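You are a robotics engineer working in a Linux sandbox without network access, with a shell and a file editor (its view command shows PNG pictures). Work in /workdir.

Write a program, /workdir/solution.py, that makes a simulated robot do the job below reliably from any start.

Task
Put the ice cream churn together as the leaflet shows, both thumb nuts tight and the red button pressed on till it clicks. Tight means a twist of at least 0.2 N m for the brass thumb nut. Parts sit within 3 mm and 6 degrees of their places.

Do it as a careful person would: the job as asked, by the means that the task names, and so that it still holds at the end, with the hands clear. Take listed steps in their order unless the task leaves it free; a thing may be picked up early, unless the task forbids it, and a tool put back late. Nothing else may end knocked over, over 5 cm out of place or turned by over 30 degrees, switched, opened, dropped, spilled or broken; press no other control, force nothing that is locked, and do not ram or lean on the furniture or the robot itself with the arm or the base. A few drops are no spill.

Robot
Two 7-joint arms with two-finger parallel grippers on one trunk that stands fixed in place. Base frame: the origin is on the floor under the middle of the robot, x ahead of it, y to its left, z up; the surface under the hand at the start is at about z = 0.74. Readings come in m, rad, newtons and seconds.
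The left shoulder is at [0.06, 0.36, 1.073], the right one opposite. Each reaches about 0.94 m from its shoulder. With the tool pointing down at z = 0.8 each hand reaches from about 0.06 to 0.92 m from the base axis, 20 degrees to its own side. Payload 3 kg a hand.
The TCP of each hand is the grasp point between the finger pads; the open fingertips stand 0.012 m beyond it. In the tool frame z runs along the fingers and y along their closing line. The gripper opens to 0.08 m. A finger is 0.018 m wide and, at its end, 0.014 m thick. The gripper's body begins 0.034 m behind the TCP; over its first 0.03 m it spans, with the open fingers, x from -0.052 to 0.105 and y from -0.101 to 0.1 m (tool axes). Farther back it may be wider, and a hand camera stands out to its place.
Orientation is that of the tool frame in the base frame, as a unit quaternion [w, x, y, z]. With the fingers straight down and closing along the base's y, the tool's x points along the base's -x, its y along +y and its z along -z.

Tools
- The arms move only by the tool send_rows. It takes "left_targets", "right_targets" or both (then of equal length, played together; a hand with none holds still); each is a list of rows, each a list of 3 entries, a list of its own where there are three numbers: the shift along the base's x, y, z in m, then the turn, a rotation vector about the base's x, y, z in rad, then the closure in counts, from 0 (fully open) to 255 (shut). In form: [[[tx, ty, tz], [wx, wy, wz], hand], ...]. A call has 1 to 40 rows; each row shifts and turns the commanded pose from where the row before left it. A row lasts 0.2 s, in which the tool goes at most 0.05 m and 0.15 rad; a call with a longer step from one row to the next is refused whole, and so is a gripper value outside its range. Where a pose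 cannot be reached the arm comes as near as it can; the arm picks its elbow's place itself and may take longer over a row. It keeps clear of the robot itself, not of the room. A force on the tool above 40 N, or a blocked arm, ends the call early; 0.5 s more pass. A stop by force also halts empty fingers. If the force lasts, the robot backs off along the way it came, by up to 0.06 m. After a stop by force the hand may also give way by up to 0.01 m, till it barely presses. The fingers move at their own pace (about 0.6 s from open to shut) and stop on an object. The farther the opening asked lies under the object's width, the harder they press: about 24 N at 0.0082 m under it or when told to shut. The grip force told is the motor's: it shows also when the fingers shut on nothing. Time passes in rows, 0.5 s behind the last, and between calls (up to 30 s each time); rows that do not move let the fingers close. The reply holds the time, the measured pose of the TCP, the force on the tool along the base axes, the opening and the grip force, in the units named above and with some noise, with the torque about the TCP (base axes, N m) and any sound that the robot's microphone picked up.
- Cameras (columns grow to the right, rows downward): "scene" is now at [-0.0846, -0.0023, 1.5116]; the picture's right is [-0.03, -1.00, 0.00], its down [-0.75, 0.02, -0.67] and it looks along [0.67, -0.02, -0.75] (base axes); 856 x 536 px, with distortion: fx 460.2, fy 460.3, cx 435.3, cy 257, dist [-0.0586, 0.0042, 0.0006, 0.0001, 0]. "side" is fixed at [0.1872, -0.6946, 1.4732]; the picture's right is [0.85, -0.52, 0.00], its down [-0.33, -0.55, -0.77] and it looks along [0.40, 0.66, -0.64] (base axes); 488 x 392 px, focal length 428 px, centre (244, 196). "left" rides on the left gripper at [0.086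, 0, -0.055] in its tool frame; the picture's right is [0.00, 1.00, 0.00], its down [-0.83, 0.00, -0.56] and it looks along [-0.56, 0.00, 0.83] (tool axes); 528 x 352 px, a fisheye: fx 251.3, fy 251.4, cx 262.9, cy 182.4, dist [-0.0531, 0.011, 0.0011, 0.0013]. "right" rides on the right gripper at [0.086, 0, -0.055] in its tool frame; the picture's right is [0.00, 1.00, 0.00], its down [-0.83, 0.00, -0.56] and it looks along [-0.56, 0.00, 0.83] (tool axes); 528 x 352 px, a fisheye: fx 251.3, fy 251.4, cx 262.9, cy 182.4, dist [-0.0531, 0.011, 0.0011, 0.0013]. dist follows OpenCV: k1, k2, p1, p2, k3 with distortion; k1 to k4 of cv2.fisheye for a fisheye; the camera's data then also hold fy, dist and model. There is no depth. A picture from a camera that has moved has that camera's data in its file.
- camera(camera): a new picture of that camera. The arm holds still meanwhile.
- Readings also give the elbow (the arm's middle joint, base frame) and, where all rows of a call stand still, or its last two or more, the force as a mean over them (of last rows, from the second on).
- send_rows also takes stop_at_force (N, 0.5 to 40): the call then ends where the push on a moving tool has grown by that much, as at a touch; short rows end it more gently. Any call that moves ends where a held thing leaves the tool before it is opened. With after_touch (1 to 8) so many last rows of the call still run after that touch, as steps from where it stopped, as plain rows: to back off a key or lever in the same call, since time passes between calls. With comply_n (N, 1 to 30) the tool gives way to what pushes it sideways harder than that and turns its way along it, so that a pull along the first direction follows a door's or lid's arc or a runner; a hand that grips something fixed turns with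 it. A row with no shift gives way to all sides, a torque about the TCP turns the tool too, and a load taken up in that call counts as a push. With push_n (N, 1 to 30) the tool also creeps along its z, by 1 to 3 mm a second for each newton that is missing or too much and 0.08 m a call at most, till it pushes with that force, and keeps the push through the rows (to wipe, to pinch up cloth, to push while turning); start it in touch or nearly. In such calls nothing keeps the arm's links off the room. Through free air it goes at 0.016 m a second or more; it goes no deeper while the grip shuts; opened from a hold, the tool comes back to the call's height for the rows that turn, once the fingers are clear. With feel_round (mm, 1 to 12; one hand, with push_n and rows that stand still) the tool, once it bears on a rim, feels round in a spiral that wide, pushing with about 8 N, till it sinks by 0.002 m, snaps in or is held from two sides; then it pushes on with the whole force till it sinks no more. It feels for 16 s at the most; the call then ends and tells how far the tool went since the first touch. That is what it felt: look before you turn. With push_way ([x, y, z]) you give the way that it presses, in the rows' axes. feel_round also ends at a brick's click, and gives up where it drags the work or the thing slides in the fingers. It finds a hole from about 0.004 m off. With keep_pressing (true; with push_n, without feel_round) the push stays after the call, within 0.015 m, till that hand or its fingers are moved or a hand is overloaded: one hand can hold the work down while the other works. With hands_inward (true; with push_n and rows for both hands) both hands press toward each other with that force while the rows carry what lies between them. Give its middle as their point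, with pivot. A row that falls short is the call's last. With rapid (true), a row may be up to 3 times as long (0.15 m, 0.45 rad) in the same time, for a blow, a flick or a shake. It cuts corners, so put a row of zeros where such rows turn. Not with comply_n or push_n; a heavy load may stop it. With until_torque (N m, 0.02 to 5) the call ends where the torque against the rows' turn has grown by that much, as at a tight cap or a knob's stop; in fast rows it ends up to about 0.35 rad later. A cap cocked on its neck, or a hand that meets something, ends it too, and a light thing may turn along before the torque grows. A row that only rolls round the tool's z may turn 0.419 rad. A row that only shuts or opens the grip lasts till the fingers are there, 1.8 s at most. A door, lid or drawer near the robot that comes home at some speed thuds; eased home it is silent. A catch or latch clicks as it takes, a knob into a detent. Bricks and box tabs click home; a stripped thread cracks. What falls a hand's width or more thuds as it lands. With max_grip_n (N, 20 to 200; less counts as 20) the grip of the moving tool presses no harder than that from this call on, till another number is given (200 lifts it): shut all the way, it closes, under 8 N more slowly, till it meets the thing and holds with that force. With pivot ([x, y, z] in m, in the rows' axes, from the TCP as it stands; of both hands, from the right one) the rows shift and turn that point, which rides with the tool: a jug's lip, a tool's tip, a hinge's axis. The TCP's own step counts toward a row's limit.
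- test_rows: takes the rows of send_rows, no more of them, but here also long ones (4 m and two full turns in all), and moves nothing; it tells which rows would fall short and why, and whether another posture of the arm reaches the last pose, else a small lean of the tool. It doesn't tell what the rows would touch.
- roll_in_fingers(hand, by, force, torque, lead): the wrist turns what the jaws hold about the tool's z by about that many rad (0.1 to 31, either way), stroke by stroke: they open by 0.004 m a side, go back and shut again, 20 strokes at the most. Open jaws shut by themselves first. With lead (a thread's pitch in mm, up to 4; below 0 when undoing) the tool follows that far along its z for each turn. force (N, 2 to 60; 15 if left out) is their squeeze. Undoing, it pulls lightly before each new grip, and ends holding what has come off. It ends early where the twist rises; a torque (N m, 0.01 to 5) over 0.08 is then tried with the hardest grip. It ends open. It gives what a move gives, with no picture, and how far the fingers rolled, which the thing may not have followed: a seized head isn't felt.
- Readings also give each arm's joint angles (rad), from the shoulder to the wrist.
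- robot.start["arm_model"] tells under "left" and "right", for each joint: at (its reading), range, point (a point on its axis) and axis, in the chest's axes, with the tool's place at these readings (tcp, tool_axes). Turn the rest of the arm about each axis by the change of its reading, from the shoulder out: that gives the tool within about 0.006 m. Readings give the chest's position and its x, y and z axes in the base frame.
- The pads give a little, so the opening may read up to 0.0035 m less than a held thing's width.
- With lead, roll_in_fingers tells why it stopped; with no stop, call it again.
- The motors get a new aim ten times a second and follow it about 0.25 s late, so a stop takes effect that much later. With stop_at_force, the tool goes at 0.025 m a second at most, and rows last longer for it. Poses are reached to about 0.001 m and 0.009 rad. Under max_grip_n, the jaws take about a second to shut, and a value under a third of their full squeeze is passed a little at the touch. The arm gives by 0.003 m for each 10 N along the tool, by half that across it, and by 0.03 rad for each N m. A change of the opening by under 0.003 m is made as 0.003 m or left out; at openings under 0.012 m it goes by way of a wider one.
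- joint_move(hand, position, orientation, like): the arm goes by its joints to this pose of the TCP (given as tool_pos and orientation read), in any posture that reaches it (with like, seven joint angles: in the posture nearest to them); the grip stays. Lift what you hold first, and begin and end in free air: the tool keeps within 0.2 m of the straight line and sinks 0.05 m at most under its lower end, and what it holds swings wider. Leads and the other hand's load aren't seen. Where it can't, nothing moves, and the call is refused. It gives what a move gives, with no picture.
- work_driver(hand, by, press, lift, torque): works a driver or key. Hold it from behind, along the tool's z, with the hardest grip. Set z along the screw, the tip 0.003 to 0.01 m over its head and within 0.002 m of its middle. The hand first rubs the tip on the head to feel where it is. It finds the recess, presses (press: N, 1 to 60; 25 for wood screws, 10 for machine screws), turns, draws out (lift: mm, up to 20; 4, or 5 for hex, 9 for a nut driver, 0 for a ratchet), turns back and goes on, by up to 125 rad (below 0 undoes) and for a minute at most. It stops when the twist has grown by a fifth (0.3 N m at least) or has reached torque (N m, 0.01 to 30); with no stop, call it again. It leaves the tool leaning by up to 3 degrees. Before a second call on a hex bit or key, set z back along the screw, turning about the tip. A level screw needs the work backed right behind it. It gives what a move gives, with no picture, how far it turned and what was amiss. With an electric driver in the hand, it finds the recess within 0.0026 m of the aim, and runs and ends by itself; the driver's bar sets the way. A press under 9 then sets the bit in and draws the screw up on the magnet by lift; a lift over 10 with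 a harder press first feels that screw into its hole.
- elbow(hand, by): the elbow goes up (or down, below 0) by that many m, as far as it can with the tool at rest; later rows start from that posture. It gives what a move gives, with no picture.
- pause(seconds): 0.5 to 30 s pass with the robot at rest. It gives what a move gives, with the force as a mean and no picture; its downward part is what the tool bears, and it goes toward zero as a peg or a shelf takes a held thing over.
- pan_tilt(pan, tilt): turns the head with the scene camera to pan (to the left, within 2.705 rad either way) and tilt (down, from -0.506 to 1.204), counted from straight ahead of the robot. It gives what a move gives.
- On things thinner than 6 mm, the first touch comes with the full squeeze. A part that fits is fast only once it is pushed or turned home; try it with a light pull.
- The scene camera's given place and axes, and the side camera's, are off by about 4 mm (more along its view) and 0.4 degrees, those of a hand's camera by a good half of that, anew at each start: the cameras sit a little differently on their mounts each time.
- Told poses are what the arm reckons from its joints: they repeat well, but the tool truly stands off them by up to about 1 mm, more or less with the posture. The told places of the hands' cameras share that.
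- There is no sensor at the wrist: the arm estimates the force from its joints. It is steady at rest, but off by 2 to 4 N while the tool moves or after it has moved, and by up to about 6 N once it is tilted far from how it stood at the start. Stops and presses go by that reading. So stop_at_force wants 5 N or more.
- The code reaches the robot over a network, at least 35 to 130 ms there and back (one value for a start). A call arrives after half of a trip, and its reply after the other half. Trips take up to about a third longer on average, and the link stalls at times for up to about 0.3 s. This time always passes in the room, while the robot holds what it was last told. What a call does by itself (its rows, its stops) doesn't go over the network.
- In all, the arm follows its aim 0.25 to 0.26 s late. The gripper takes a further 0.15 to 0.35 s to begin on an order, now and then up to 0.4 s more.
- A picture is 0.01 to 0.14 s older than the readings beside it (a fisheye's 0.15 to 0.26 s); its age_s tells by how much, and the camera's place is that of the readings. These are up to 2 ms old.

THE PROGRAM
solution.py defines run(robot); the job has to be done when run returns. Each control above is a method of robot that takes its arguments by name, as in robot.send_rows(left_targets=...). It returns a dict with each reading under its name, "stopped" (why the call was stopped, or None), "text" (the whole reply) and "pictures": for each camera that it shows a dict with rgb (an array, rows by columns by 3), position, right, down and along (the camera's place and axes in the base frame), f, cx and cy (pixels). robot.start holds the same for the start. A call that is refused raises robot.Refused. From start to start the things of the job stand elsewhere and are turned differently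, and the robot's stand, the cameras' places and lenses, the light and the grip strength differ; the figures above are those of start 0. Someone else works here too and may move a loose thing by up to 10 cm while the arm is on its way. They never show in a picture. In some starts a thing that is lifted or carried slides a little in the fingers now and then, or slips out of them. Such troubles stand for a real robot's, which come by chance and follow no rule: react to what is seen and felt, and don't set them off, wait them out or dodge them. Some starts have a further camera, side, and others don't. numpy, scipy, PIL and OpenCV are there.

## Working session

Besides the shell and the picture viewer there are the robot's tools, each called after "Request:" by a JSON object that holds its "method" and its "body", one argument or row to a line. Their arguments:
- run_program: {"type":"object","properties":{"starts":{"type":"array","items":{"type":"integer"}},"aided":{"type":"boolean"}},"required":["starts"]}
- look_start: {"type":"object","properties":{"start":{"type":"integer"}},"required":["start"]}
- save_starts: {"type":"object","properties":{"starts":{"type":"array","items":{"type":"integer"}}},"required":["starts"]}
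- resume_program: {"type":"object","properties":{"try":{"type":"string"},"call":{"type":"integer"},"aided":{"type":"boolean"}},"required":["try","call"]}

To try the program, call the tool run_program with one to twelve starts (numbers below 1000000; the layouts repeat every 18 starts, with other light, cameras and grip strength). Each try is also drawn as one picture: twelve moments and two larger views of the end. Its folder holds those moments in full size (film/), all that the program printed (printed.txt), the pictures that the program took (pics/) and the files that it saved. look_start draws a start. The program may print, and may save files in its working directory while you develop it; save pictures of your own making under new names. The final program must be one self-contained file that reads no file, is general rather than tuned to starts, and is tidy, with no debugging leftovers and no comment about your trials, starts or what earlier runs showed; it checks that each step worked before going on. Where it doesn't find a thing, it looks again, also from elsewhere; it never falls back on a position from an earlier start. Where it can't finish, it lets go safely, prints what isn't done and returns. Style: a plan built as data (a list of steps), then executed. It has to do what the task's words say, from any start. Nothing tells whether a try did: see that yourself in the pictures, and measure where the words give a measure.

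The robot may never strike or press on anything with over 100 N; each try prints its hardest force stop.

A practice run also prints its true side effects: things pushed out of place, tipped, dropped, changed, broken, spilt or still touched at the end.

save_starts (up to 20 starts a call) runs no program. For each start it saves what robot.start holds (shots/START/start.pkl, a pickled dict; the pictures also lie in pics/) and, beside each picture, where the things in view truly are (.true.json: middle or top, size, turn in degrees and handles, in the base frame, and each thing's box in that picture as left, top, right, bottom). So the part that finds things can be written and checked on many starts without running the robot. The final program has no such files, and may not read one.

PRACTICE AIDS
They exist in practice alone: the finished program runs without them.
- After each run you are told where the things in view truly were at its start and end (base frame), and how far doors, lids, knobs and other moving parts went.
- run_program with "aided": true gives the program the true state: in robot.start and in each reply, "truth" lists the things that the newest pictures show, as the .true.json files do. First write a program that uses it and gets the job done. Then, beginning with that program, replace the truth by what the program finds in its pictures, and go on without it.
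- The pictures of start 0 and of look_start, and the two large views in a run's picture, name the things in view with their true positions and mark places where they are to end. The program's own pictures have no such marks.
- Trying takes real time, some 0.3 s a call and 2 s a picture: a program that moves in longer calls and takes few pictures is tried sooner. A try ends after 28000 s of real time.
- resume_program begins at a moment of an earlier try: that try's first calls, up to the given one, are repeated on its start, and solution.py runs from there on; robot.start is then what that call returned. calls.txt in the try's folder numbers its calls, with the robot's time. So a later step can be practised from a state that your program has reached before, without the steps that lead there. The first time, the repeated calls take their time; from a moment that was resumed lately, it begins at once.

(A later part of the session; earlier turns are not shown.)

```bash
cd /workdir && cat src/a_geometry.py src/b_parts.py src/b_parts2.py
```

```text
"""Assembles the hand-crank ice cream churn in the order that its leaflet shows."""
import itertools
from dataclasses import dataclass, field

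import cv2
import numpy as np
from scipy.spatial import Delaunay, cKDTree
from scipy.spatial.transform import Rotation

MM = 0.001
TABLE_Z = 0.74
UP = np.array([0.0, 0.0, 1.0])
DOWN = np.diag([-1.0, 1.0, -1.0])  # the tool with its fingers straight down


# ---------------------------------------------------------------- poses

def pose(position=(0, 0, 0), rotation=np.eye(3)):
    frame = np.eye(4)
    frame[:3, :3], frame[:3, 3] = rotation, position
    return frame


def rot(x=0.0, y=0.0, z=0.0):
    return cv2.Rodrigues(np.array([x, y, z], float))[0]


def rotvec(rotation):
    return Rotation.from_matrix(rotation[:3, :3]).as_rotvec()


def inv(frame):
    return pose(-frame[:3, :3].T @ frame[:3, 3], frame[:3, :3].T)


def apply(frame, points):
    return np.asarray(points) @ frame[:3, :3].T + frame[:3, 3]


def shifted(frame, shift):
    return pose(frame[:3, 3] + shift, frame[:3, :3])


def at_height(frame, height):
    return shifted(frame, (height - frame[2, 3]) * UP)


def apart(a, b):
    """The level distance between two points or poses."""
    return np.linalg.norm(np.subtract(*(p[:2, 3] if np.ndim(p) == 2 else p[:2] for p in (a, b))))


def unit(vectors):
    return vectors / (np.linalg.norm(vectors, axis=-1, keepdims=True) + 1e-12)


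def wrap(angle, period=2 * np.pi):
    return (angle + period / 2) % period - period / 2


def yaw_of(frame):
    return np.arctan2(frame[1, 0], frame[0, 0])


def tilt_of(frame):
    return np.arccos(np.clip(frame[2, 2], -1, 1))


def upright(frame):
    return pose(frame[:3, 3], rot(z=yaw_of(frame)))


def untwisted(frame, like, period):
    """The frame turned about its own z, as far as a thing's symmetry allows, to lie most like another."""
    relative = frame[:3, :3].T @ like[:3, :3]
    twist = np.arctan2(relative[1, 0] - relative[0, 1], relative[0, 0] + relative[1, 1])
    return frame @ pose(rotation=rot(z=twist - wrap(twist, period) if period else twist))


# ---------------------------------------------------------------- solid models

NOTHING, RED, BLUE, BRASS, WOOD, LINING, BLACK, WHITE, PALE, STEEL, SHINY, HOLE, UNKNOWN = range(13)


def ring(radius, x=0.0, sides=24):
    """A polygon that follows a circle as closely as it can."""
    angles = (np.arange(sides) + 0.5) * 2 * np.pi / sides
    radius = radius * (1 + (np.pi / sides) ** 2 / 3)
    return np.column_stack([x + radius * np.cos(angles), radius * np.sin(angles)])


def rect(x0, x1, y0, y1):
    return np.array([[x1, y0], [x1, y1], [x0, y1], [x0, y0]], float)


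def oblong(x0, radius0, x1, radius1):
    near, far = ring(radius0, x0, 16), ring(radius1, x1, 16)
    return np.vstack([far[:4], near[4:12], far[12:]])


class Loft:
    """A convex block between two level outlines, given in mm. Its weight says how much its edges count."""

    def __init__(self, colour, z0, z1, low, high=None, top=None, weight=1.0):
        n = len(low)
        self.weights = np.full(3 * n, weight)
        high = low if high is None else high
        low, high = (np.column_stack([p, np.full(n, z)]) * MM for p, z in ((low, z0), (high, z1)))
        normals = np.vstack([unit(np.cross(np.roll(low, -1, 0) - low, high - low)), -UP, UP])
        self.planes = np.column_stack([normals, -np.sum(normals * np.vstack([low, low[0], high[0]]), 1)])
        self.colours = np.array([colour] * (n + 1) + [top or colour])
        self.corners = np.vstack([low, high])
        self.starts = np.vstack([low, high, low])
        self.ends = np.vstack([np.roll(low, -1, 0), np.roll(high, -1, 0), high])
        side = np.arange(n)
        self.faces = np.column_stack([np.tile(side, 3), np.r_[[n] * n, [n + 1] * n, np.roll(side, 1)]])

    def wall(self, spacing):
        """Points spread over the sides."""
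        def spread(a, b):
            return np.linspace(a, b, 2 + int(np.linalg.norm(b - a, axis=-1).max() / spacing))

        n = len(self.corners) // 2
        columns = np.vstack([spread(self.starts[[k, n + k]], self.ends[[k, n + k]])[:-1] for k in range(n)])
        return spread(columns[:, 0], columns[:, 1]).reshape(-1, 3)

    def span(self, origin, rays):
        """Where rays enter and leave the block, and the colour at each end."""
        slope = rays @ self.planes[:, :3].T.astype(np.float32) + np.float32(1e-12)
        reach = -(self.planes @ np.append(origin, 1)).astype(np.float32) / slope
        entries, exits = np.where(slope < 0, reach, -np.inf), np.where(slope < 0, np.inf, reach)
        first, last, each = entries.argmax(1), exits.argmin(1), np.arange(len(rays))
        return entries[each, first], exits[each, last], self.colours[first], self.colours[last]


class Shape:
    """A rigid thing made of lofts; a pair of lofts is a block and its bore."""

    def __init__(self, *solids, spacing=5 * MM):
        self.solids = [s if isinstance(s, tuple) else (s, None) for s in solids]
        lofts = [(loft, loft is bore) for block, bore in self.solids for loft in (block, bore) if loft]
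        self.starts = np.vstack([loft.starts for loft, _ in lofts])
        self.ends = np.vstack([loft.ends for loft, _ in lofts])
        self.sides = np.vstack([loft.planes[loft.faces] for loft, _ in lofts])
        self.hollow = np.concatenate([[is_bore] * len(loft.starts) for loft, is_bore in lofts])
        self.sharp = np.sum(self.sides[:, 0, :3] * self.sides[:, 1, :3], 1) < 0.6
        self.weights = np.concatenate([loft.weights for loft, _ in lofts])
        self.corners = np.vstack([block.corners for block, _ in self.solids])
        self.cloud = np.vstack([loft.corners if is_bore else loft.wall(spacing) for loft, is_bore in lofts])
        self.centre = (self.corners.min(0) + self.corners.max(0)) / 2
        self.radius = np.linalg.norm(self.corners - self.centre, axis=1).max()

    def cast(self, origin, rays):
        depth, colour = np.full(len(rays), np.inf), np.full(len(rays), NOTHING)
        rays = rays.astype(np.float32)
        for block, bore in self.solids:
            near, far, shade, _ = block.span(origin, rays)
            if bore:
                start, end, _, lining = bore.span(origin, rays)
                inside = (start < near + 1e-5) & (near < end)
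                near, shade = np.where(inside, end, near), np.where(inside, lining, shade)
            hit = (near > 0) & (near < far - 1e-5) & (near < depth)
            depth[hit], colour[hit] = near[hit], shade[hit]
        return depth, colour

    def height_in(self, frame):
        """How far its lowest point is over the table."""
        return apply(frame, self.corners)[:, 2].min() - TABLE_Z

    def grounded(self, frame):
        return shifted(frame, -self.height_in(frame) * UP)

    def edges_from(self, eye, count):
        """Points spread over the outlines and creases as the eye sees them, with their tangents."""
        facing = self.sides @ np.append(eye, 1) > 0
        outer = (facing[:, 0] != facing[:, 1]) | (self.sharp & facing[:, 0])
        shown = np.where(self.hollow, self.sharp, outer)
        starts, spans = self.starts[shown], (self.ends - self.starts)[shown]
        sizes = self.weights[shown] * np.linalg.norm(spans, axis=1) / np.linalg.norm(starts - eye, axis=1)
        along = (np.arange(count) + 0.5) * sizes.sum() / count
        edge = np.searchsorted(np.cumsum(sizes), along)
        share = 1 - (np.cumsum(sizes)[edge] - along) / sizes[edge]
        return starts[edge] + share[:, None] * spans[edge], unit(spans[edge])


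def cast(bodies, origin, rays):
    """Depth and colour of the first of the (shape, pose) bodies that each ray meets."""
    depth, colour = np.full(len(rays), np.inf), np.full(len(rays), NOTHING)
    for shape, frame in bodies:
        towards = apply(frame, shape.centre) - origin
        near = np.flatnonzero(towards @ towards - (rays @ towards) ** 2 < shape.radius ** 2)
        if len(near):
            found, shade = shape.cast(apply(inv(frame), origin), rays[near] @ frame[:3, :3])
            first = found < depth[near]
            depth[near[first]], colour[near[first]] = found[first], shade[first]
    return depth, colour


# ---------------------------------------------------------------- the churn and its surroundings (mm)

STUD_X = 94


def tube(colour, z0, z1, radius, bore, sides=24, top=None):
    return Loft(colour, z0, z1, ring(radius, 0, sides), top=top), Loft(HOLE, z0, z1, ring(bore, 0, sides))


def ear(side):
    stud = ring(2.9, side * STUD_X, 12)
    return [Loft(RED, 115, 125.8, rect(*sorted((side * 79, side * 105.7)), -12.4, 12.4), weight=3),
            Loft(STEEL, 125.8, 148, stud, weight=3),
            Loft(STEEL, 148, 150, stud, ring(2, side * STUD_X, 12), weight=2)]


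def pail_shape():
    return Shape((Loft(WOOD, 0, 126, ring(70.3, 0, 40), ring(81.7, 0, 40)),
                  Loft(LINING, 12, 126, ring(62.5, 0, 40), ring(73, 0, 40))),
                 (Loft(LINING, 12, 24, ring(50.5, 0, 32), top=SHINY), Loft(LINING, 12, 24, ring(45.8, 0, 32))),
                 *ear(1), *ear(-1))


def paddle_shape():
    solids = [Loft(PALE, 0, 133, ring(6.1, 0, 12), weight=2), Loft(PALE, 133, 154, rect(-4, 4, -4, 4), weight=3),
              Loft(PALE, 154, 162.5, ring(3.05, 0, 12), weight=3)]
    for z0, z1, start, end in ((0, 9, -38.5, 38.5), (61.8, 69.6, -38.5, 38.5), (9, 61.8, 31.3, 38.5),
                               (9, 61.8, -38.5, -31.3), (31.5, 38.5, -22, 22)):
        solids += [Loft(PALE, z0, z1, rect(start, end, -1.9, 1.9)), Loft(PALE, z0, z1, rect(-1.9, 1.9, start, end))]
    return Shape(*solids)


def bridge_shape():
    arms = [(Loft(RED, 0, 7.6, oblong(x0, 12.2, x1, 12.2)), Loft(HOLE, 0, 7.6, ring(3.6, hole, 12)))
            for x0, x1, hole in ((20, 94.6, STUD_X), (-94.6, -20, -STUD_X))]
    hub = Loft(RED, 7.6, 25.4, ring(22.5), ring(19.9)), Loft(HOLE, 7.6, 25.4, ring(7))
    return Shape(*arms, tube(RED, 0, 7.6, 28, 7), hub)


def crank_shape():
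    square = rect(-4.6, 4.6, -4.6, 4.6)
    return Shape((Loft(BLACK, 0, 15.5, ring(12.9)), Loft(HOLE, 0, 15.5, square, weight=2)),
                 (Loft(BLACK, 0, 6.7, oblong(0, 12.8, 60.2, 8.8)), Loft(HOLE, 0, 6.7, square)),
                 Loft(WOOD, 6.7, 29.2, ring(6.5, 60.2, 16), ring(10.3, 60.2, 16)),
                 Loft(WOOD, 29.2, 42, ring(10.3, 60.2, 16), ring(9.5, 60.2, 16)))


def nut_shape():
    angles = np.arange(8) * np.pi / 4
    lobes = 13.6 * np.column_stack([np.cos(angles), np.sin(angles)])
    return Shape(tube(BRASS, 0, 5.7, 7, 3.1, 12),
                 (Loft(BRASS, 5.7, 15.2, lobes), Loft(HOLE, 5.7, 15.2, ring(3.1, 0, 12), weight=2)))


def finger_shape(side):
    def section(half_width, inner, outer):
        return rect(-half_width, half_width, *sorted((side * inner, side * outer)))

    plate, root = section(8.75, 9.83, 15.05), section(10.5, 17.4, 27.08)
    return Shape(Loft(BLACK, -5.3, 9.2, section(8.75, 0.45, 9.83)), Loft(WHITE, -4.6, 9.2, plate),
                 Loft(WHITE, -24.8, -4.6, root, plate), Loft(UNKNOWN, -34, -22.8, section(11, 5, 28)))


PAIL = pail_shape()
CAN = Shape((Loft(STEEL, 0, 88.5, ring(42.5, 0, 32), ring(42.8, 0, 32), top=SHINY),
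             Loft(STEEL, 2, 88.5, ring(40.7, 0, 32))))
PADDLE = paddle_shape()
LID = Shape(tube(BLUE, 0, 7, 39.5, 6.7, 32), tube(BLUE, 7, 11, 45, 6.7, 32), tube(BLUE, 11, 28.2, 13.8, 6.7))
BRIDGE = bridge_shape()
NUT = nut_shape()
CRANK = crank_shape()
BUTTON = Shape((Loft(RED, 0, 13, ring(9.8)), Loft(HOLE, 0, 10, ring(3.3, 0, 12), weight=3)),
               Loft(RED, 13, 15.5, ring(9.8), ring(5.5)))
LEAFLET = Shape(Loft(PALE, 0, 265, rect(-96, -92, -210, 210), rect(39, 43, -210, 210)), spacing=16 * MM)
CARTON = Shape(Loft(BLUE, 0, 180, rect(-35, 35, -60, 60)), spacing=12 * MM)
CHURN = np.vstack([PAIL.cloud, PADDLE.corners + 16 * MM * UP, BRIDGE.cloud + 126 * MM * UP])  # the room it will take
FINGERS = {side: finger_shape(side) for side in (1, -1)}
PALM = Shape(Loft(UNKNOWN, -105, -33, rect(-21, 21, -102, 102)), spacing=0.05)


ANY_TURN = tuple(range(0, 360, 15))
GAPE = 24 * MM


@dataclass
class Grip:
    """A place where the fingers can take a thing (mm)."""
    middle: tuple
    width: float
    standoff: float          # of the TCP over the middle
    spins: tuple = ANY_TURN  # turns of the hand about the axis (degrees)
    aside: float = 0         # of the pads from the middle, where they pinch a wall
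    axis: str = "z"          # of the thing


@dataclass
class Grasp:
    frame: np.ndarray  # the tool in the thing's frame
    width: float

    @property
    def gape(self):
        """The opening with which the fingers come to the thing."""
        return self.width + GAPE


@dataclass
class Kind:
    shape: Shape
    colour: int
    period: float      # the turn after which it looks the same; 0 where turns are not told apart
    sure: float        # share of its edges that a picture has to show
    grips: tuple = ()  # the first one serves to put it on
    falls: tuple = ()  # the ways it can lie, as turns about z, then y, then x (degrees)

    def rests(self, fallen):
        """Poses in which it rests on the table, each with the turn after which it looks the same."""
        turns = Rotation.from_euler("zyx", [(0, 0, 0), *(self.falls if fallen else ())], degrees=True).as_matrix()
        return [(self.shape.grounded(pose(rotation=turn)), self.period if abs(turn[2, 2]) > 0.999 else 2 * np.pi)
                for turn in turns]

    def grasps(self, pitches=(0,), spins=None, grips=None, rest=pose(TABLE_Z * UP)):
        """Grasps on a thing that rests so. The tool pitches about the fingers' closing line, which is level."""
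        up, grasps = rest[2, :3], []
        for pitch, grip in itertools.product(np.radians(pitches), self.grips[:grips]):
            for aside, spin in itertools.product({grip.aside, -grip.aside}, np.radians(spins or grip.spins)):
                turn, width = rot(**{grip.axis: spin}) @ rot(y=pitch) @ DOWN, grip.width * MM
                slope = up @ turn[:, 1]
                turn = rot(*slope * np.cross(up, turn[:, 1])) @ turn
                frame = pose((grip.middle + grip.standoff * up + aside * turn[:, 1]) * MM, turn)
                lift = lift_for(rest @ frame, width)
                frame = shifted(frame, lift * up)
                if abs(slope) < 0.15 and lift < 8 * MM and \
                        all(box_clearance(hand_boxes(width + gap), frame, self.shape.cloud) for gap in (6 * MM, GAPE)):
                    grasps.append(Grasp(frame, width))
        return grasps


KINDS = {
    "leaflet": Kind(LEAFLET, PALE, 0, 0.4),
    "carton": Kind(CARTON, BLUE, 0, 0.35),
    "pail": Kind(PAIL, WOOD, np.pi, 0.5, tuple(Grip((x, 0, 120), 25, 7, (0, 180)) for x in (STUD_X, -STUD_X))),
    "can": Kind(CAN, STEEL, 0, 0.65, (Grip((0, 0, 84), 3.6, 8, aside=41.7),), ((0, 0, 90),)),
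    "paddle": Kind(PADDLE, PALE, np.pi / 2, 0.6,
                   (Grip((0, 0, 143.5), 8, 3, (0, 90, 180, 270)), Grip((0, 0, 122), 12, 2, (45, 135, 225, 315))),
                   ((45, 0, 90),)),
    "lid": Kind(LID, BLUE, 0, 0.6, (Grip((0, 0, 19), 27.5, 7.5),), ((0, 0, 180), (0, 0, 151))),
    "bridge": Kind(BRIDGE, RED, np.pi, 0.6, (Grip((0, 0, 17), 43.5, 6),), ((0, 0, 180), (0, 12, 180), (0, 0, 108))),
    "nut": Kind(NUT, BRASS, np.pi / 4, 0.6,
                (Grip((0, 0, 10.5), 26, 6.5), Grip((0, 0, 7.6), 15.2, 2, (90, 270), axis="x")),
                ((0, 0, 180), (15, 0, 90), (15, 0, 37))),
    "crank": Kind(CRANK, BLACK, 2 * np.pi, 0.58, (Grip((0, 0, 8), 25, 6.5, (0, 180)), Grip((60, 0, 33), 20, 3)),
                  ((4, 0, 90), (-4, 0, -90), (0, 25, 180))),
    "button": Kind(BUTTON, RED, 0, 0.7, (Grip((0, 0, 8), 19.5, 7), Grip((0, 0, 7.8), 15.5, 5, (90, 270), axis="x")),
                   ((0, 0, 180), (0, 0, 90))),
}
```

```bash
cd /workdir && cat src/d_arm.py; cat dev/build.sh; cat dev/debug.py; cat dev/sm.py; cat dev/ed.py
```

```text
# ---------------------------------------------------------------- the arms

class Mishap(Exception):
    """Something did not go as planned; the step may be tried again."""


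class Astray(Mishap):
    """A part has left the fingers and may be anywhere near."""

    def __init__(self, thing, how):
        super().__init__(f"the {thing.name} {how}")
        self.thing = thing


class Bump(Mishap):
    """An arm has met something where the way seemed free."""

    def __init__(self, arm, how):
        super().__init__(f"the {arm.name} arm has met something ({how})")
        self.arm = arm


FULLY_OPEN = 0.08
FINGERTIP = 0.012  # beyond the TCP
CAMERA_MOUNT = pose((0.086, 0, -0.055), rot(y=-0.5959) @ rot(z=np.pi / 2))
UPPER_ARM, FOREARM, WRIST_BACK, WRIST_ASIDE = 0.3266, 0.3928, 0.207, 0.088
ROLL_MIDDLE, ROLL_SPAN = 0.785, 2.7
PLAIN_POSTURE = [0, 0.3, 0, 1.5, 0, 1.3, 0]
HAND_BOXES = MM * np.array([  # x, y and z limits in the tool's frame
    [-21, 21, -103, 103, -65, -33], [-30, 30, -104, 104, -150, -65], [-53, -20, -18, 18, -77, -39],
    [73, 107, -14, 14, -80, -45], [25, 85, -7, 7, -96, -62], [-45, 45, -45, 45, -290, -105]])
FINGER_BOXES = MM * np.array([  # y counted from the pad's face
    [-9, 9, 0, 15, -6, 12.5], [-10, 10, 9, 19, -12, -4], [-10, 10, 9, 24, -22, -12], [-11, 11, 4, 26, -33, -22]])
FOREARM_BOX = MM * np.array([[-60, 390, -120, 120, -62, 62]])
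FAR = 0.03  # larger clearances are all alike


def box_clearance(boxes, frame, points):
    local = apply(inv(frame), points)
    local = local[np.all((local > boxes[:, ::2].min(0) - FAR) & (local < boxes[:, 1::2].max(0) + FAR), axis=1)]
    outside = np.maximum(np.maximum(boxes[:, None, ::2] - local, local - boxes[:, None, 1::2]), 0)
    return np.sqrt(np.einsum("bnk,bnk->bn", outside, outside).min(initial=FAR ** 2))


def hand_boxes(opening):
    finger = FINGER_BOXES + np.array([0, 0, 1, 1, 0, 0]) * opening / 2
    return np.vstack([HAND_BOXES, finger, finger[:, [0, 1, 3, 2, 4, 5]] * [1, 1, -1, -1, 1, 1]])


def backed_off(tool, distance=0.025):
    return tool @ pose(-distance * UP)


def hand_over_table(tool, opening):
    heights = hand_boxes(opening).reshape(-1, 3, 2) * tool[2, :3, None]
    return tool[2, 3] + heights.min(2).sum(1).min() - TABLE_Z


def lift_for(tool, width):
    """By how much the hand, opened for a thing of this width, has to be raised to clear the table."""
    return max(2 * MM - hand_over_table(tool, width + GAPE), 0)


class Arm:
    def __init__(self, robot, name, sounds):
        self.robot, self.name, self.sounds = robot, name, sounds
        self.side = 1 if name == "left" else -1
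        self.shoulder = np.add(robot.start["chest position"], robot.start["arm_model"][name]["point"][0])
        self.home = pose(self.shoulder + (0.3, 0.33 * self.side, 0.1), rot(z=0.3 * self.side) @ DOWN)
        self.ready = pose(self.shoulder + (0.56, 0, 0.08), DOWN)  # here the upper arm stands upright
        self.reply = robot.start
        self.aim = self.tool
        self.closure = 0
        self.bumps = 0
        self.correction = None  # of the camera on its mount
        self.thing = None       # what the fingers hold
        self.hold = None        # its pose in the tool's frame
        self.width = None       # and its width between the pads

    def read(self, key):
        return self.reply[f"{self.name}_{key}"]

    @property
    def tool(self):
        return pose(self.read("tool_pos"), Rotation.from_quat(np.roll(self.read("orientation"), -1)).as_matrix())

    @property
    def wound(self):
        return self.lean_and_yaw(self.tool)[2]

    @property
    def swivel(self):
        """How far the elbow has swung out to the side."""
        return abs(self.read("joint angles")[2])

    # -- what the arm can reach

    def lean_and_yaw(self, tool):
        """The tool's lean from straight down, its yaw as the wrist can take it, and how far the wrist is wound."""
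        axis = np.cross(-UP, tool[:3, 2])
        lean = unit(axis) * np.arctan2(np.linalg.norm(axis), -tool[2, 2])
        away = tool[:3, 3] - self.shoulder
        middle = np.arctan2(away[1], away[0]) - self.side * ROLL_MIDDLE
        wound = wrap(yaw_of(rot(*lean).T @ tool[:3, :3] @ DOWN) - middle)
        return lean, middle + wound, wound

    def forearm(self, tool):
        """The forearm's frame at the wrist with the elbow up, and how much farther the arm could stretch."""
        back = tool[:3, 3] - WRIST_BACK * tool[:3, 2]
        home = self.shoulder - back
        wrist = back + WRIST_ASIDE * unit(home - (home @ tool[:3, 2]) * tool[:3, 2])
        span, inward = np.linalg.norm(self.shoulder - wrist), unit(self.shoulder - wrist)
        aside = unit(np.cross(UP, inward))
        bend = np.arccos(np.clip((span ** 2 + FOREARM ** 2 - UPPER_ARM ** 2) / (2 * span * FOREARM), -1, 1))
        axes = np.column_stack([inward, aside, np.cross(inward, aside)]) @ rot(y=-bend)
        return pose(wrist, axes), UPPER_ARM + FOREARM - span

    def drawn_in(self, tool, spare):
        """The pose, moved towards the shoulder on its level as far as it takes to have it in reach."""
        inward = unit((self.shoulder - tool[:3, 3]) * (1, 1, 0))
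        return shifted(tool, 1.1 * max(spare - self.forearm(tool)[1], 0) * inward)

    def strain(self, tool):
        """How awkward a pose is for the arm; infinite out of its reach."""
        lean, _, wound = self.lean_and_yaw(tool)
        forearm, spare = self.forearm(tool)
        _, aside, raised = tool[:3, 2] @ forearm[:3, :3]
        twist = np.arctan2(abs(aside), -raised - 0.08)  # of the forearm about its length
        if not 0.008 < spare < 0.48 or abs(wound) > ROLL_SPAN or np.linalg.norm(lean) > 1.1 or twist > 1.35:
            return np.inf
        return 0.004 / spare + 0.3 * (wound / ROLL_SPAN) ** 4 + 2 * np.linalg.norm(lean) + twist ** 2

    def clearance(self, tool, opening, points):
        return min(box_clearance(hand_boxes(opening), tool, points),
                   box_clearance(FOREARM_BOX, self.forearm(tool)[0], points))

    def between(self, start, goal, shift, turn):
        """Poses from start to goal in steps no longer than shift and turn."""
        ends = [np.r_[frame[:3, 3], np.append(*self.lean_and_yaw(frame)[:2])] for frame in (start, goal)]
        change = ends[1] - ends[0]
        count = max(np.linalg.norm(change[:3]) / shift, (np.linalg.norm(change[3:6]) + abs(change[6])) / turn)
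        return [pose(x[:3], rot(*x[3:6]) @ rot(z=x[6]) @ DOWN) for x in np.linspace(*ends, int(count) + 2)[1:]]

    def rows_through(self, poses, shift, turn=0.14):
        path = [self.aim]
        for goal in poses:
            path += self.between(path[-1], goal, shift, turn)
        return [[(b[:3, 3] - a[:3, 3]).tolist(), rotvec(b[:3, :3] @ a[:3, :3].T).tolist(), self.closure]
                for a, b in zip(path, path[1:])]

    def can_follow(self, poses):
        try:
            reply = self.robot.test_rows(**{f"{self.name}_targets": self.rows_through(poses, 0.5, 1.0)})
        except self.robot.Refused:
            return False
        return not any("fall short" in key for key in reply)

    # -- moving

    def send(self, rows, **options):
        """Plays the rows and tells why they were stopped, if they were."""
        for first in range(0, len(rows), 40):
            self.reply = self.robot.send_rows(**{f"{self.name}_targets": rows[first:first + 40]}, **options)
            self.sounds.extend(line for line in self.reply["text"].splitlines() if line.startswith("heard"))
            if self.reply["stopped"]:
                break
        stopped = self.reply["stopped"]
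        for shift, turn, _ in rows:
            self.aim = pose(self.aim[:3, 3] + shift, rot(*turn) @ self.aim[:3, :3])
        if stopped:
            self.aim = self.tool
        if self.thing and ("left the tool" in (stopped or "") or self.read("opening") < 0.2 * self.width):
            thing, self.thing = self.thing, None
            thing.frame = self.tool @ self.hold
            raise Astray(thing, "is not in the fingers")
        return stopped

    def follow(self, poses, shift=0.04):
        """Moves through free air."""
        stopped = self.send(self.rows_through(poses, shift) + self.still(1))
        miss = np.linalg.norm((self.tool - self.aim)[:3, 3])
        if miss > 3 * MM:
            self.aim = self.tool
        if stopped:
            self.bumps += 1
            raise Bump(self, stopped)
        if miss > 10 * MM:
            self.raise_elbow()
            raise Mishap(f"the {self.name} arm did not get there")

    def settle(self, goal, within=0.4 * MM, lever=0.03):
        """Brings the TCP, or the foot of what it holds, exactly to its place at a pose.

        Each correction rides on a small hop, since the arm ignores short ways. A turn counts as at the lever's end."""
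        point = self.hold[:3, 3] if self.thing else np.zeros(3)
        self.follow([goal], 0.01)
        for gain in (1, 0.7, 0.5, 0.5, 0.5):
            shift, turn = apply(goal, point) - apply(self.tool, point), rotvec(goal @ inv(self.tool))[2]
            if np.linalg.norm(np.append(shift * (1, 1, 0.3), turn * lever)) < within:
                break
            aim = pose(self.aim[:3, 3] + gain * shift, rot(z=gain * turn) @ self.aim[:3, :3])
            hop = shifted(aim, 3 * MM * UP) @ pose(rotation=rot(z=0.02 * np.sign(turn)))
            self.follow([hop, hop, aim])

    def lower(self, height, force=7.0, pace=1.5 * MM):
        """Goes down gently to a height or till something bears; gives the height that it came to."""
        aim = self.aim
        if self.send(self.rows_through([shifted(aim, (height - self.tool[2, 3]) * UP)], pace), stop_at_force=force):
            self.aim = at_height(aim, self.tool[2, 3])
        return self.tool[2, 3]

    def roll(self, angle, pace, lead=0.0, **options):
        """Turns the upright hand about its axis, following a thread's lead; gives how far it got and why it stopped."""
        count, before = int(abs(angle) / pace) + 1, self.wound
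        turn = -self.aim[:3, 2] * angle / count
        stopped = self.send([[[0, 0, lead * angle / count], turn.tolist(), self.closure]] * count, **options)
        return self.wound - before, stopped

    def still(self, count):
        return [[[0, 0, 0], [0, 0, 0], self.closure]] * count

    def open(self, opening):
        closure = int(round(255 * (1 - min(opening / FULLY_OPEN, 1))))
        if closure != self.closure:
            self.closure = closure
            self.send(self.still(1))

    def shut(self, squeeze=200):
        self.closure = 255
        self.send(self.still(1), max_grip_n=squeeze)

    def grips(self):
        return abs(self.read("opening") - self.width) < min(4 * MM, 0.8 * self.width) and self.read("grip_force") > 5

    def raise_elbow(self):
        self.reply = self.robot.elbow(hand=self.name, by=0.3)
        self.aim = self.tool

    def unwind(self):
        """Reaches out from the ready pose by the joints, so as to take up the plain posture again."""
        self.reply = self.robot.joint_move(hand=self.name, position=(self.ready[:3, 3] + (0.1, 0, 0)).tolist(),
                                           orientation=[0, 0, 1, 0], like=PLAIN_POSTURE)
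        self.aim = self.tool

    # -- looking

    def look(self):
        view = View(self.robot.camera(camera=self.name)["pictures"][self.name])
        tool = view.told @ inv(CAMERA_MOUNT)
        fingers = [(shape, tool @ pose((0, side * self.read("opening") / 2, 0))) for side, shape in FINGERS.items()]
        if self.correction is None:
            self.correction = self.calibrate(view, fingers)
        view.frame, view.screens = view.told @ self.correction, [*fingers, (PALM, tool)]
        return view

    @staticmethod
    def calibrate(view, fingers):
        """How the camera sits on its mount, from where it sees the fingers."""
        def frames_at(x):
            return [view.told @ inv(nudge(x)) @ inv(view.told) @ frame for _, frame in fingers]

        slack = slack_of((2, 2, 3), (0.1, 0.2, 0.2))
        return nudge(align(view, [shape for shape, _ in fingers], frames_at, (), slack, (12, 8, 4, 2, 1.5))[0])


#!/bin/bash
# build.sh [debug [extra.py]]
cd /workdir; cat src/*.py > solution.py
[ -n "$1" ] && cat $2 dev/debug.py >> solution.py
python3 -c "import ast;ast.parse(open('/workdir/solution.py').read())"; wc -l solution.py

# ======== development logging
import time as _time, traceback as _tb, pickle as _pk, re as _re, sys as _sys
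np.set_printoptions(precision=2, suppress=True, linewidth=200)
cv2.setNumThreads(1)
_log = open('log.txt', 'w'); _print = print
def L(*a): _print(*a, file=_log, flush=True)
def print(*a): L('PRINT', *a)
_SN = {id(k.shape): n for n, k in KINDS.items()}
_TN = {'wooden churn pail':'pail','churn can':'can','churn paddle':'paddle','blue can lid':'lid','red churn bridge':'bridge','churn crank':'crank','brass thumb nut':'nut','red crank button':'button'}
def _ps(T): return f"({T[0,3]*1e3:.1f},{T[1,3]*1e3:.1f},{T[2,3]*1e3-740:.1f}) yaw {np.degrees(yaw_of(T)):.1f} tilt {np.degrees(tilt_of(T)):.1f}"
class _Robot:
    def __init__(s, r): s.r = r; s.start = r.start; s.Refused = r.Refused; s.n = 0; s.seen = set(); s.job = None
    def __getattr__(s, name):
        def call(**k):
            _dump(s)
            r = getattr(s.r, name)(**k); s.n += 1
            h = k.get('hand') or ('left' if 'left_targets' in k else 'right' if 'right_targets' in k else None)
            o = {a: (len(b) if 'targets' in a else b) for a, b in k.items()}
            who = [f.name for f in _tb.extract_stack()[:-1] if f.filename.endswith('solution.py') and f.name not in ('run','send','follow','call','w','<lambda>','<genexpr>','do','attempt')][-3:]
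            t = f"#{s.n} {name.replace('send_rows','')} {'>'.join(who)} {str(o).replace('_targets','').replace(chr(39),'')}"
            if h and h + '_tool_pos' in r:
                p = np.array(r[h + '_tool_pos']) * 1e3
                t += f" t={r['clock']} ({p[0]:.1f},{p[1]:.1f},{p[2]-740:.1f}) F{r[h+'_force']} Tz{r[h+'_torque'][2]} o={r[h+'_opening']*1e3:.1f} g={r[h+'_grip_force']} q7={','.join('%.1f'%a for a in r[h+'_joint angles'])}"
            ex = [l for l in r['text'].split('\n') if not _re.match(r'(left|right)(_| joints)|chest|head|clock|taken|stops so far', l)]
            L(t.replace(', ', ','), ' | '.join(ex).replace("the force on the tool changed by as much as was asked; the commanded pose now lies on the row's line, as far along as the tool got", 'touch'))
            if name == 'camera':
                _pk.dump(r['pictures'][k['camera']], open(f'v{s.n:03d}.pk', 'wb'))
            for x in r.get('truth', []):
                x.setdefault('yaw', 0); x.setdefault('tilt', 0); key = (x['name'], *x['centre'], x['yaw'], x['tilt'])
                if x['name'] in _TN and key not in s.seen:
                    s.seen.add(key); L(f"      TRUE {_TN[x['name']]} ({x['centre'][0]*1e3:.0f},{x['centre'][1]*1e3:.0f}) z {x['foot_top_z'][0]*1e3-740:.0f}..{x['foot_top_z'][1]*1e3-740:.0f} yaw {x['yaw']} tilt {x['tilt']}")
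            return r
        return call
_states = open('states.pk', 'wb')
def _dump(s):
    j = s.job
    if j is None: return
    plain = lambda o: {k: v for k, v in vars(o).items() if k not in ('robot', 'reply', 'kind', 'thing', 'arms', 'things', 'pail', 'parts')}
    _pk.dump((s.n, plain(j), [plain(t) for t in j.things], [(plain(a), j.things.index(a.thing) if a.thing else None) for a in j.arms]), _states); _states.flush()
def restore(robot, run, n):
    import glob
    f = open(glob.glob(f'/workdir/runs/*{run}')[0] + '/states.pk', 'rb')
    while True:
        x = _pk.load(f)
        if x[0] == n: break
    robot.n = n
    if 'left_tool_pos' not in robot.start: robot.start = robot.pause(seconds=.5)
    robot.start = dict(robot.start, arm_model=_pk.load(open('/workdir/shots/0/start.pkl', 'rb'))['arm_model'])
    j = Job(robot); vars(j).update(x[1])
    for t, d in zip(j.things, x[2]): vars(t).update(d)
    for a, (d, k) in zip(j.arms, x[3]): vars(a).update(d); a.thing = None if k is None else j.things[k]
    return j
_init = Job.__init__
def _i(s, robot): _init(s, robot); robot.job = s
Job.__init__ = _i
_fit = fit
def fit(view, shape, frame, others, slack, axes=None, reaches=(6, 4, 2.5, 1.5), riders=()):
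    F, q = _fit(view, shape, frame, others, slack, axes, reaches, riders)
    who = _sys._getframe(2).f_code.co_name
    if who not in ('detect', '<listcomp>'):
        A = np.eye(3) if axes is None else axes[:3, :3].T; piv = frame[:3, 3] if axes is None else axes[:3, 3]
        L(f"    fit {who} {_SN.get(id(shape))} q={q:.2f} {_ps(F)} d={(A@(apply(F@inv(frame),piv)-piv)*1e3).round(1)} r={(A@np.degrees(rotvec(F@inv(frame)))).round(1)}")
        if who == 'confirm' and slack[2]: L('PRINT SEATED', _SN.get(id(shape)), (inv(_R.job.pail.frame) @ F)[:3, 3] * 1000, round(q, 2))
        v = view; _pk.dump((_R.n, who, _SN.get(id(shape)), frame, F, q, v.frame, [(_SN.get(id(a)), b) for a, b in [*others, *((s, F @ T) for s, T in riders)]], [b for a, b in v.screens], slack, axes), _fits); _fits.flush()
    return F, q
_open = Arm.open
def _o(s, opening):
    before, shut = s.read('torque')[2], s.closure == 255
    _open(s, opening)
    f = _sys._getframe(1)
    if shut and opening and f.f_code.co_name == 'screw_down': L('PRINT TWIST', round(f.f_locals['thread'] - f.f_locals['step'].turned, 1), round(before - s.read('torque')[2], 2))
Arm.open = _o
_fits = open('fits.pk', 'wb')
_detect = detect
def detect(view, kind, *a):
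    t = _time.process_time(); r = _detect(view, kind, *a)
    L(f"    detect {_SN.get(id(kind.shape))} {_time.process_time()-t:.1f}s", '; '.join(f'{q:.2f} {_ps(F)}' for F, q in r[:2])); return r
_cal = Arm.calibrate
def _c(view, fingers):
    C = _cal(view, fingers); L('    calib', C[:3, 3] * 1e3, np.degrees(rotvec(C))); return C
Arm.calibrate = staticmethod(_c)
_run = run
def run(robot):
    global _R
    _R = _Robot(robot)
    try: _run(_R)
    except BaseException: L(_tb.format_exc())
    _dump(_R); L('END cpu', _time.process_time())
# sm.py NNN : one-line summaries of a batch
import sys,glob,re
for d in sorted(glob.glob(f'/workdir/runs/{sys.argv[1]}_*'),key=lambda d:int(d.split('start')[1])):
    out=[];n=0;pecks=0;tw=[]
    for l in open(d+'/log.txt'):
        m=re.match(r'#(\d+)',l); n=int(m[1]) if m else n
        if re.search(r'insert \{',l): pecks+=1
        if re.search(r'set_down>lower',l): out.append('relay')
        if re.search(r'make_room \{',l): out.append(f'SLIDE@{n}')
        if ' elbow ' in l: out.append('elb')
        if 'heard' in l: out.append(re.search(r'heard: ([^|\n]*)',l)[1].strip())
        if l.startswith('PRINT TWIST'): tw.append(l.split()[2:]); continue
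        if l.startswith('PRINT SEATED'):
            v=re.findall(r'-?\d+\.?\d*(?:e[-+]\d+)?',l); out.append(l.split()[2][:3]+(f' p{pecks}' if pecks else '')+(' '+','.join('%.1f'%float(x) for x in v[:3])+' q'+v[-1][1:] if len(sys.argv)>2 else '')+(f' T@{tw[-1][0]}:'+','.join(t[1].replace('0.','.') for t in tw if abs(float(t[1]))>.07) if tw else '')); pecks=0; tw=[]
        elif l.startswith('PRINT'): out.append(f'!{n} '+l[6:].strip().replace('the ','')+(f' p{pecks}' if pecks else '')); pecks=0
        elif re.match(r'\S*(Error|Exit|Refused|Mishap)',l): out.append(f'!!{n} '+l.strip()[:150]+(f' p{pecks}' if pecks else ''))
        elif l.startswith('END'): out.append('cpu%d'%float(l.split()[-1]))
    print(d.split('start')[1]+':','; '.join(out))
def sub(p,a,b):
    p=f'/workdir/src/{p}.py' if '/' not in p else p
    s=open(p).read(); assert a in s,(p,a); open(p,'w').write(s.replace(a,b))
def cut(p,a,b,new):
    p=f'/workdir/src/{p}.py' if '/' not in p else p
    s=open(p).read(); i=s.index(a); j=s.index(b,i+1) if b else len(s); open(p,'w').write(s[:i]+new+s[j:])
```

```bash
cd /workdir && sed -n 120,255p src/c_vision.py; python3 dev/sm.py 029 | cut -c1-600
```

```text
    steps = steps[4:-4]
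    merit = (peak > before) * (peak >= after) * np.sqrt(peak) * agreement * np.exp(-(steps / reach) ** 2)
    best = np.arange(len(merit)), merit.argmax(1)
    bend = np.minimum(before[best] - 2 * peak[best] + after[best], -1e-6)
    weight = (merit[best] > 0) * agreement[best] * np.clip((peak[best] - 2) / 8, 0, 1)
    return np.where(weight > 0, steps[best[1]] + 0.25 * (before[best] - after[best]) / bend, 0), weight


def align(view, shapes, frames_at, others, slack, reaches):
    """Finds the numbers x for which the shapes, posed by frames_at(x), match the picture.

    slack is how far each number is expected to lie from zero. Also gives the share of edges that were found;
    shapes that go together may have some play."""
    x, prior = np.zeros(len(slack)), 1 / np.maximum(slack, 1e-6) ** 2
    for reach in reaches:
        bodies, nudged = list(zip(shapes, frames_at(x))), [frames_at(x + 1e-5 * e) for e in np.eye(len(x))]
        rows = []
        for k, body in enumerate(bodies):
            edges = outline(view, *body, [*others, *bodies[:k], *bodies[k + 1:]])
            if len(edges.points):
                moved = view.project(np.stack([apply(f[k], edges.points) for f in nudged])) - edges.pixels
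                rows.append(np.column_stack([*match(view, edges, reach), np.sum(moved * edges.normals, 2).T / 1e-5]))
        if sum(map(len, rows)) < 12:
            return x, 0.0
        rows = np.vstack(rows)
        offset, weight, jacobian, step = rows[:, 0], rows[:, 1], rows[:, 2:], np.zeros(len(x))
        for spread in np.geomspace(reach, max(reach / 4, 0.4), 6):
            weighted = jacobian.T * weight / (1 + ((offset - jacobian @ step) / spread) ** 2)
            step = np.linalg.solve(weighted @ jacobian + np.diag(prior), weighted @ offset - prior * x)
        x = x + step
    return x, float(np.mean((weight > 0.15) & (np.abs(offset - jacobian @ step) < (1 if len(shapes) == 1 else reach))))


def slack_of(mm, degrees):
    return np.r_[np.array(mm) * MM, np.radians(degrees)]


def nudge(x):
    return pose(x[:3], rot(*x[3:6]))


def fit(view, shape, frame, others, slack, axes=None, reaches=(6, 4, 2.5, 1.5), riders=()):
    """Refines a pose, which may shift and turn by about slack in the given axes. Gives it with its quality.

    riders are (shape, pose) bodies in the shape's frame that move with it."""
    axes = pose(frame[:3, 3]) if axes is None else axes
    shapes, seats = zip((shape, np.eye(4)), *riders)

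    def frames_at(x):
        return axes @ nudge(x) @ inv(axes) @ frame @ np.array(seats)

    x, quality = align(view, shapes, frames_at, others, slack, reaches)
    return frames_at(x)[0], quality


def fit_resting(view, shape, frame, others, riders, reaches=(6, 4, 2.5, 1.5)):
    """Refines the pose of a loose thing: perched on something, lying on the table or, most likely, standing on it."""
    if shape.height_in(frame) > 8 * MM:
        return fit(view, shape, frame, others, slack_of((20, 20, 20), (20, 20, 20)), pose(apply(frame, shape.centre)),
                   (2 * reaches[0], *reaches))
    slack = slack_of((20, 20, 1), (5, 5, 20))
    if tilt_of(frame) < 0.3:
        frame, slack = shape.grounded(upright(frame)), slack_of((20, 20, 0.5), (0, 0, 20))
    if riders:
        reaches = np.maximum(reaches, 1.5 * MM * view.focal[0] / np.linalg.norm(view.eye - frame[:3, 3]))
    frame, quality = fit(view, shape, frame, others, slack, None, reaches, riders)
    hole = shape is BUTTON and unit(apply(inv(frame), view.eye))[2] < -0.2  # nothing else tells its ends apart
    return shape.grounded(frame), quality - 0.05 * (tilt_of(frame) > 0.3) + 0.15 * hole


def has_its_colours(view, shape, frame, others):
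    """Whether the picture has the shape's tints where the shape would be."""
    points = apply(frame, shape.cloud[::len(shape.cloud) // 150 + 1])
    rays, pixels = unit(points - view.eye), view.project(points)
    depth, colour = cast([(shape, frame)], view.eye, rays)
    shown = (depth < cast([*others, *view.screens], view.eye, rays)[0]) & view.shows(pixels)
    (u, v), wanted = np.rint(pixels[shown]).astype(int).T, LOOKS[colour[shown], :4]
    return np.sum(tints(view.rgb[v, u]) * wanted) >= 0.25 * wanted.sum()


def slide_template(maps, edges, grain, window):
    """How well an outline matches the maps at each shift within a window."""
    expected = np.abs(edges.contrast).sum(1, keepdims=True)
    weights = edges.contrast / np.maximum(expected, 1)
    nx, ny = edges.normals.T
    score = np.zeros((2 * window + 1,) * 2, np.float32)
    for first, side, table in ((0, 1.5, weights), (0, -1.5, -weights), (5, 0, np.c_[nx * nx - ny * ny, 2 * nx * ny])):
        corners = np.rint((edges.pixels + 0.5) / grain - 0.5 + side * edges.normals).astype(int) + 2
        for point, channel in zip(*np.nonzero(np.abs(table) > 0.15)):
            u, v = corners[point]
            score += table[point, channel] * maps[first + channel, v:v + len(score), u:u + len(score)]
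    return score / max(len(nx), 1)


def detect(view, kind, rests, others, riders, allowed, distance):
    """Poses at which a thing of this kind seems to rest in the picture, as (pose, quality), the best first."""
    shape = kind.shape
    landmarks = [(shape, np.eye(4)), *(rider for rider in riders if rider[0].radius > 0.1)]
    scale = view.focal[0] / distance
    grain = max(1.0, shape.radius * scale / 40)
    window = int(view.focal[0] / grain / 16) + 1
    maps = view.maps(grain)
    presence = cv2.blur(np.tensordot(LOOKS[kind.colour], maps[:5], 1), (3, 3)) + (kind.colour in (STEEL, PALE))
    presence = cv2.dilate(presence, np.ones((2 * window + 5,) * 2))
    maps = np.pad(maps, ((0, 0), (window + 2, window + 4), (window + 2, window + 4)))
    cells = np.argwhere(presence[window::2 * window, window::2 * window] > 0.5)[:, ::-1]
    cells = (2 * cells + 1) * window * grain

    def trials(rest, period):
        """For each cell of the picture, the two best scores and poses of the thing's outline."""
        anchor = apply(rest, shape.cloud.mean(0))
        spread = np.linalg.norm((apply(rest, shape.corners) - anchor)[:, :2], axis=1).max()
        turns = max(1, int(period * max(spread * scale / grain / 5, 3)))
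        for cell, spot in zip(cells, view.on_level(cells, anchor[2])):
            found = []
            for yaw in np.arange(turns) * period / turns if allowed(spot, 1.5 * window * grain / scale) else ():
                frame = pose(spot, rot(z=yaw)) @ shifted(rest, -anchor)
                outlines = [outline(view, mark, frame @ seat, most=160) for mark, seat in landmarks]
                if len(outlines[0].points) > 12 and outlines[0].seen > 0.4:
                    _, score, _, shift = cv2.minMaxLoc(sum(slide_template(maps, o, grain, window) for o in outlines))
                    pixel = cell + grain * (np.array(shift) - window)
                    found.append((score, shifted(frame, view.on_level(pixel, anchor[2]) - spot)))
            yield from sorted(found, key=lambda trial: -trial[0])[:2]

    def credible(frame):
        return allowed(frame[:3, 3], 0) and has_its_colours(view, shape, frame, others) and \
            outline(view, shape, frame, others, most=160).seen > 0.5

    results = []
    for rest in rests:
        frames = filter(credible, (frame for _, frame in sorted(trials(*rest), key=lambda trial: -trial[0])))
        results += [fit_resting(view, shape, frame, others, riders, (4 * grain, 2 * grain, 2, 1.5))
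                    for frame in itertools.islice(frames, 3 if results else 6)]
    return sorted((result for result in results if credible(result[0])), key=lambda result: -result[1])


106: SLIDE@20; can; pad; lid; relay; bri; nut; nut T@-1.6:-.08,.11,.18,.1,-.14,.2,.21,.09,.21; !285 nut: no hand can bring nut to pail; !287 nut: no hand can bring nut to pail; !289 nut: no hand can bring nut to pail; !291 nut: no hand can bring nut to pail; !293 nut: no hand can bring nut to pail; !295 nut: no hand can bring nut to pail; !297 nut: no hand can bring nut to pail; !299 nut: no hand can bring nut to pail; !301 nut: no hand can bring nut to pail; !303 nut: no hand can bring nut to pail; !305 nut: no hand can bring nut to pail; !307 nut: no hand can bring nut to pail; !308 Not done
107: !11 can: can does not lie as it did; can; pad; lid; bri; relay; elb; nut; nut T@-0.9:.09,.08,.08,.09,.18,-.13,.09,.12,-.13,-.16,-.16,-.14,-.08; nut; nut T@-0.7:.11,-.11,.1,-.16,.12,.31; elb; cra p1; snap; but; but; !449 The churn is put together.; cpu46
111: SLIDE@20; can; pad; lid; relay; bri; relay; nut p3; nut T@-1.3:-.09,-.09,.1,.11,.25,.23; nut p1; nut T@-1.0:-.16,-.16,-.08,.19; elb; !467 crank: crank has slid too far in fingers; relay; cra; but p12; snap; but; !608 The churn is put together.; cpu62
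112: can; pad; lid; relay; elb; bri; nut p1; nut T@-1.0:-.12,.13,-.08,-.15,.22,.34,-.14; nut p1; nut T@-0.8:.13,.15,.16,-.19,-.14,-.14,-.15,-.15; relay; cra; but; snap; but; elb; !474 The churn is put together.; cpu39
113: relay; can; relay; elb; pad; lid; bri; !148 nut: nut does not lie as it did; nut; nut T@-0.9:.09,-.1,.15,.3,-.1,-.13,-.19,-.16; nut; nut T@-1.0:.1,.22,.14,-.11,-.19,-.17,-.13; relay; elb; cra; but; snap; but; !476 The churn is put together.; cpu46
114: can; pad; !58 lid: lid does not lie as it did; lid; bri; elb; nut p1; nut T@-0.8:-.11,.13,.1,-.08,.08,-.15,-.14,-.14,-.2,-.15; nut; nut T@-1.0:.12,-.13,-.08,.08,.19,.08,.24,-.12,-.18,-.15; cra p1; !548 button: button does not go on p24; relay; but; snap; but; !589 The churn is put together.; cpu64
115: SLIDE@20; can; pad; lid; elb; relay; bri; relay; nut; nut T@-0.8:.1,.13,.19,-.11,.33; nut p1; nut T@-0.7:.08,.15,-.14,-.13,-.09,.1,.23; relay; elb; cra; snap; but; but; !478 The churn is put together.; cpu50
116: can; !42 paddle: paddle hangs loosely in fingers; !43 paddle: paddle is not in fingers; !78 paddle: paddle is nowhere to be seen; !110 paddle: paddle is nowhere to be seen; !139 paddle: paddle is not where it was; !171 paddle: paddle is nowhere to be seen; !203 paddle: paddle is nowhere to be seen; !232 paddle: paddle is not where it was; !264 paddle: paddle is nowhere to be seen; !296 paddle: paddle is nowhere to be seen; !331 paddle: paddle is not where it was; !360 paddle: paddle is not where it was; !361 Not done: paddle, lid, bridge, nut, nut, crank, button; cpu2383
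117: can; pad; lid; bri; nut; nut T@-0.7:.16,.19,.14,-.21,.24,.13,.29; nut; nut T@-0.7:-.09,-.12,-.14,.08,.15,-.08,.2,-.2,-.19,-.16,-.1; cra; snap; but; but; elb; !411 The churn is put together.; cpu36
124: SLIDE@21; can; pad; lid; elb; bri; nut; nut T@-0.9:.1,-.08,.17,-.09,-.12,-.09; relay; nut p1; nut T@-0.8:.1,.24,-.11,-.14,-.17,-.15; cra; relay; but; snap; but; !473 The churn is put together.; cpu50
129: SLIDE@19; can; pad; lid; bri; relay; nut p1; nut T@-1.1:.08,.14,.23,.15,.09,.09; nut; nut T@-1.5:-.09,.16,.08,.13,.14,-.12,.1,.32,.1,.1,-.18,-.11; cra; but; snap; but; !479 The churn is put together.; cpu40
142: SLIDE@19; !39 can: can is not in fingers; !48 can: no hand can bring can to pail; !54 can: no hand can bring can to pail; !60 can: no hand can bring can to pail; !66 can: no hand can bring can to pail; !72 can: no hand can bring can to pail; !78 can: no hand can bring can to pail; !84 can: no hand can bring can to pail; !90 can: no hand can bring can to pail; !96 can: no hand can bring can to pail; !102 can: no hand can bring can to pail; !108 can: no hand can bring can to pail; !109 Not done: can, paddle, lid, bridge, nut, nut, crank, button; cpu215
```

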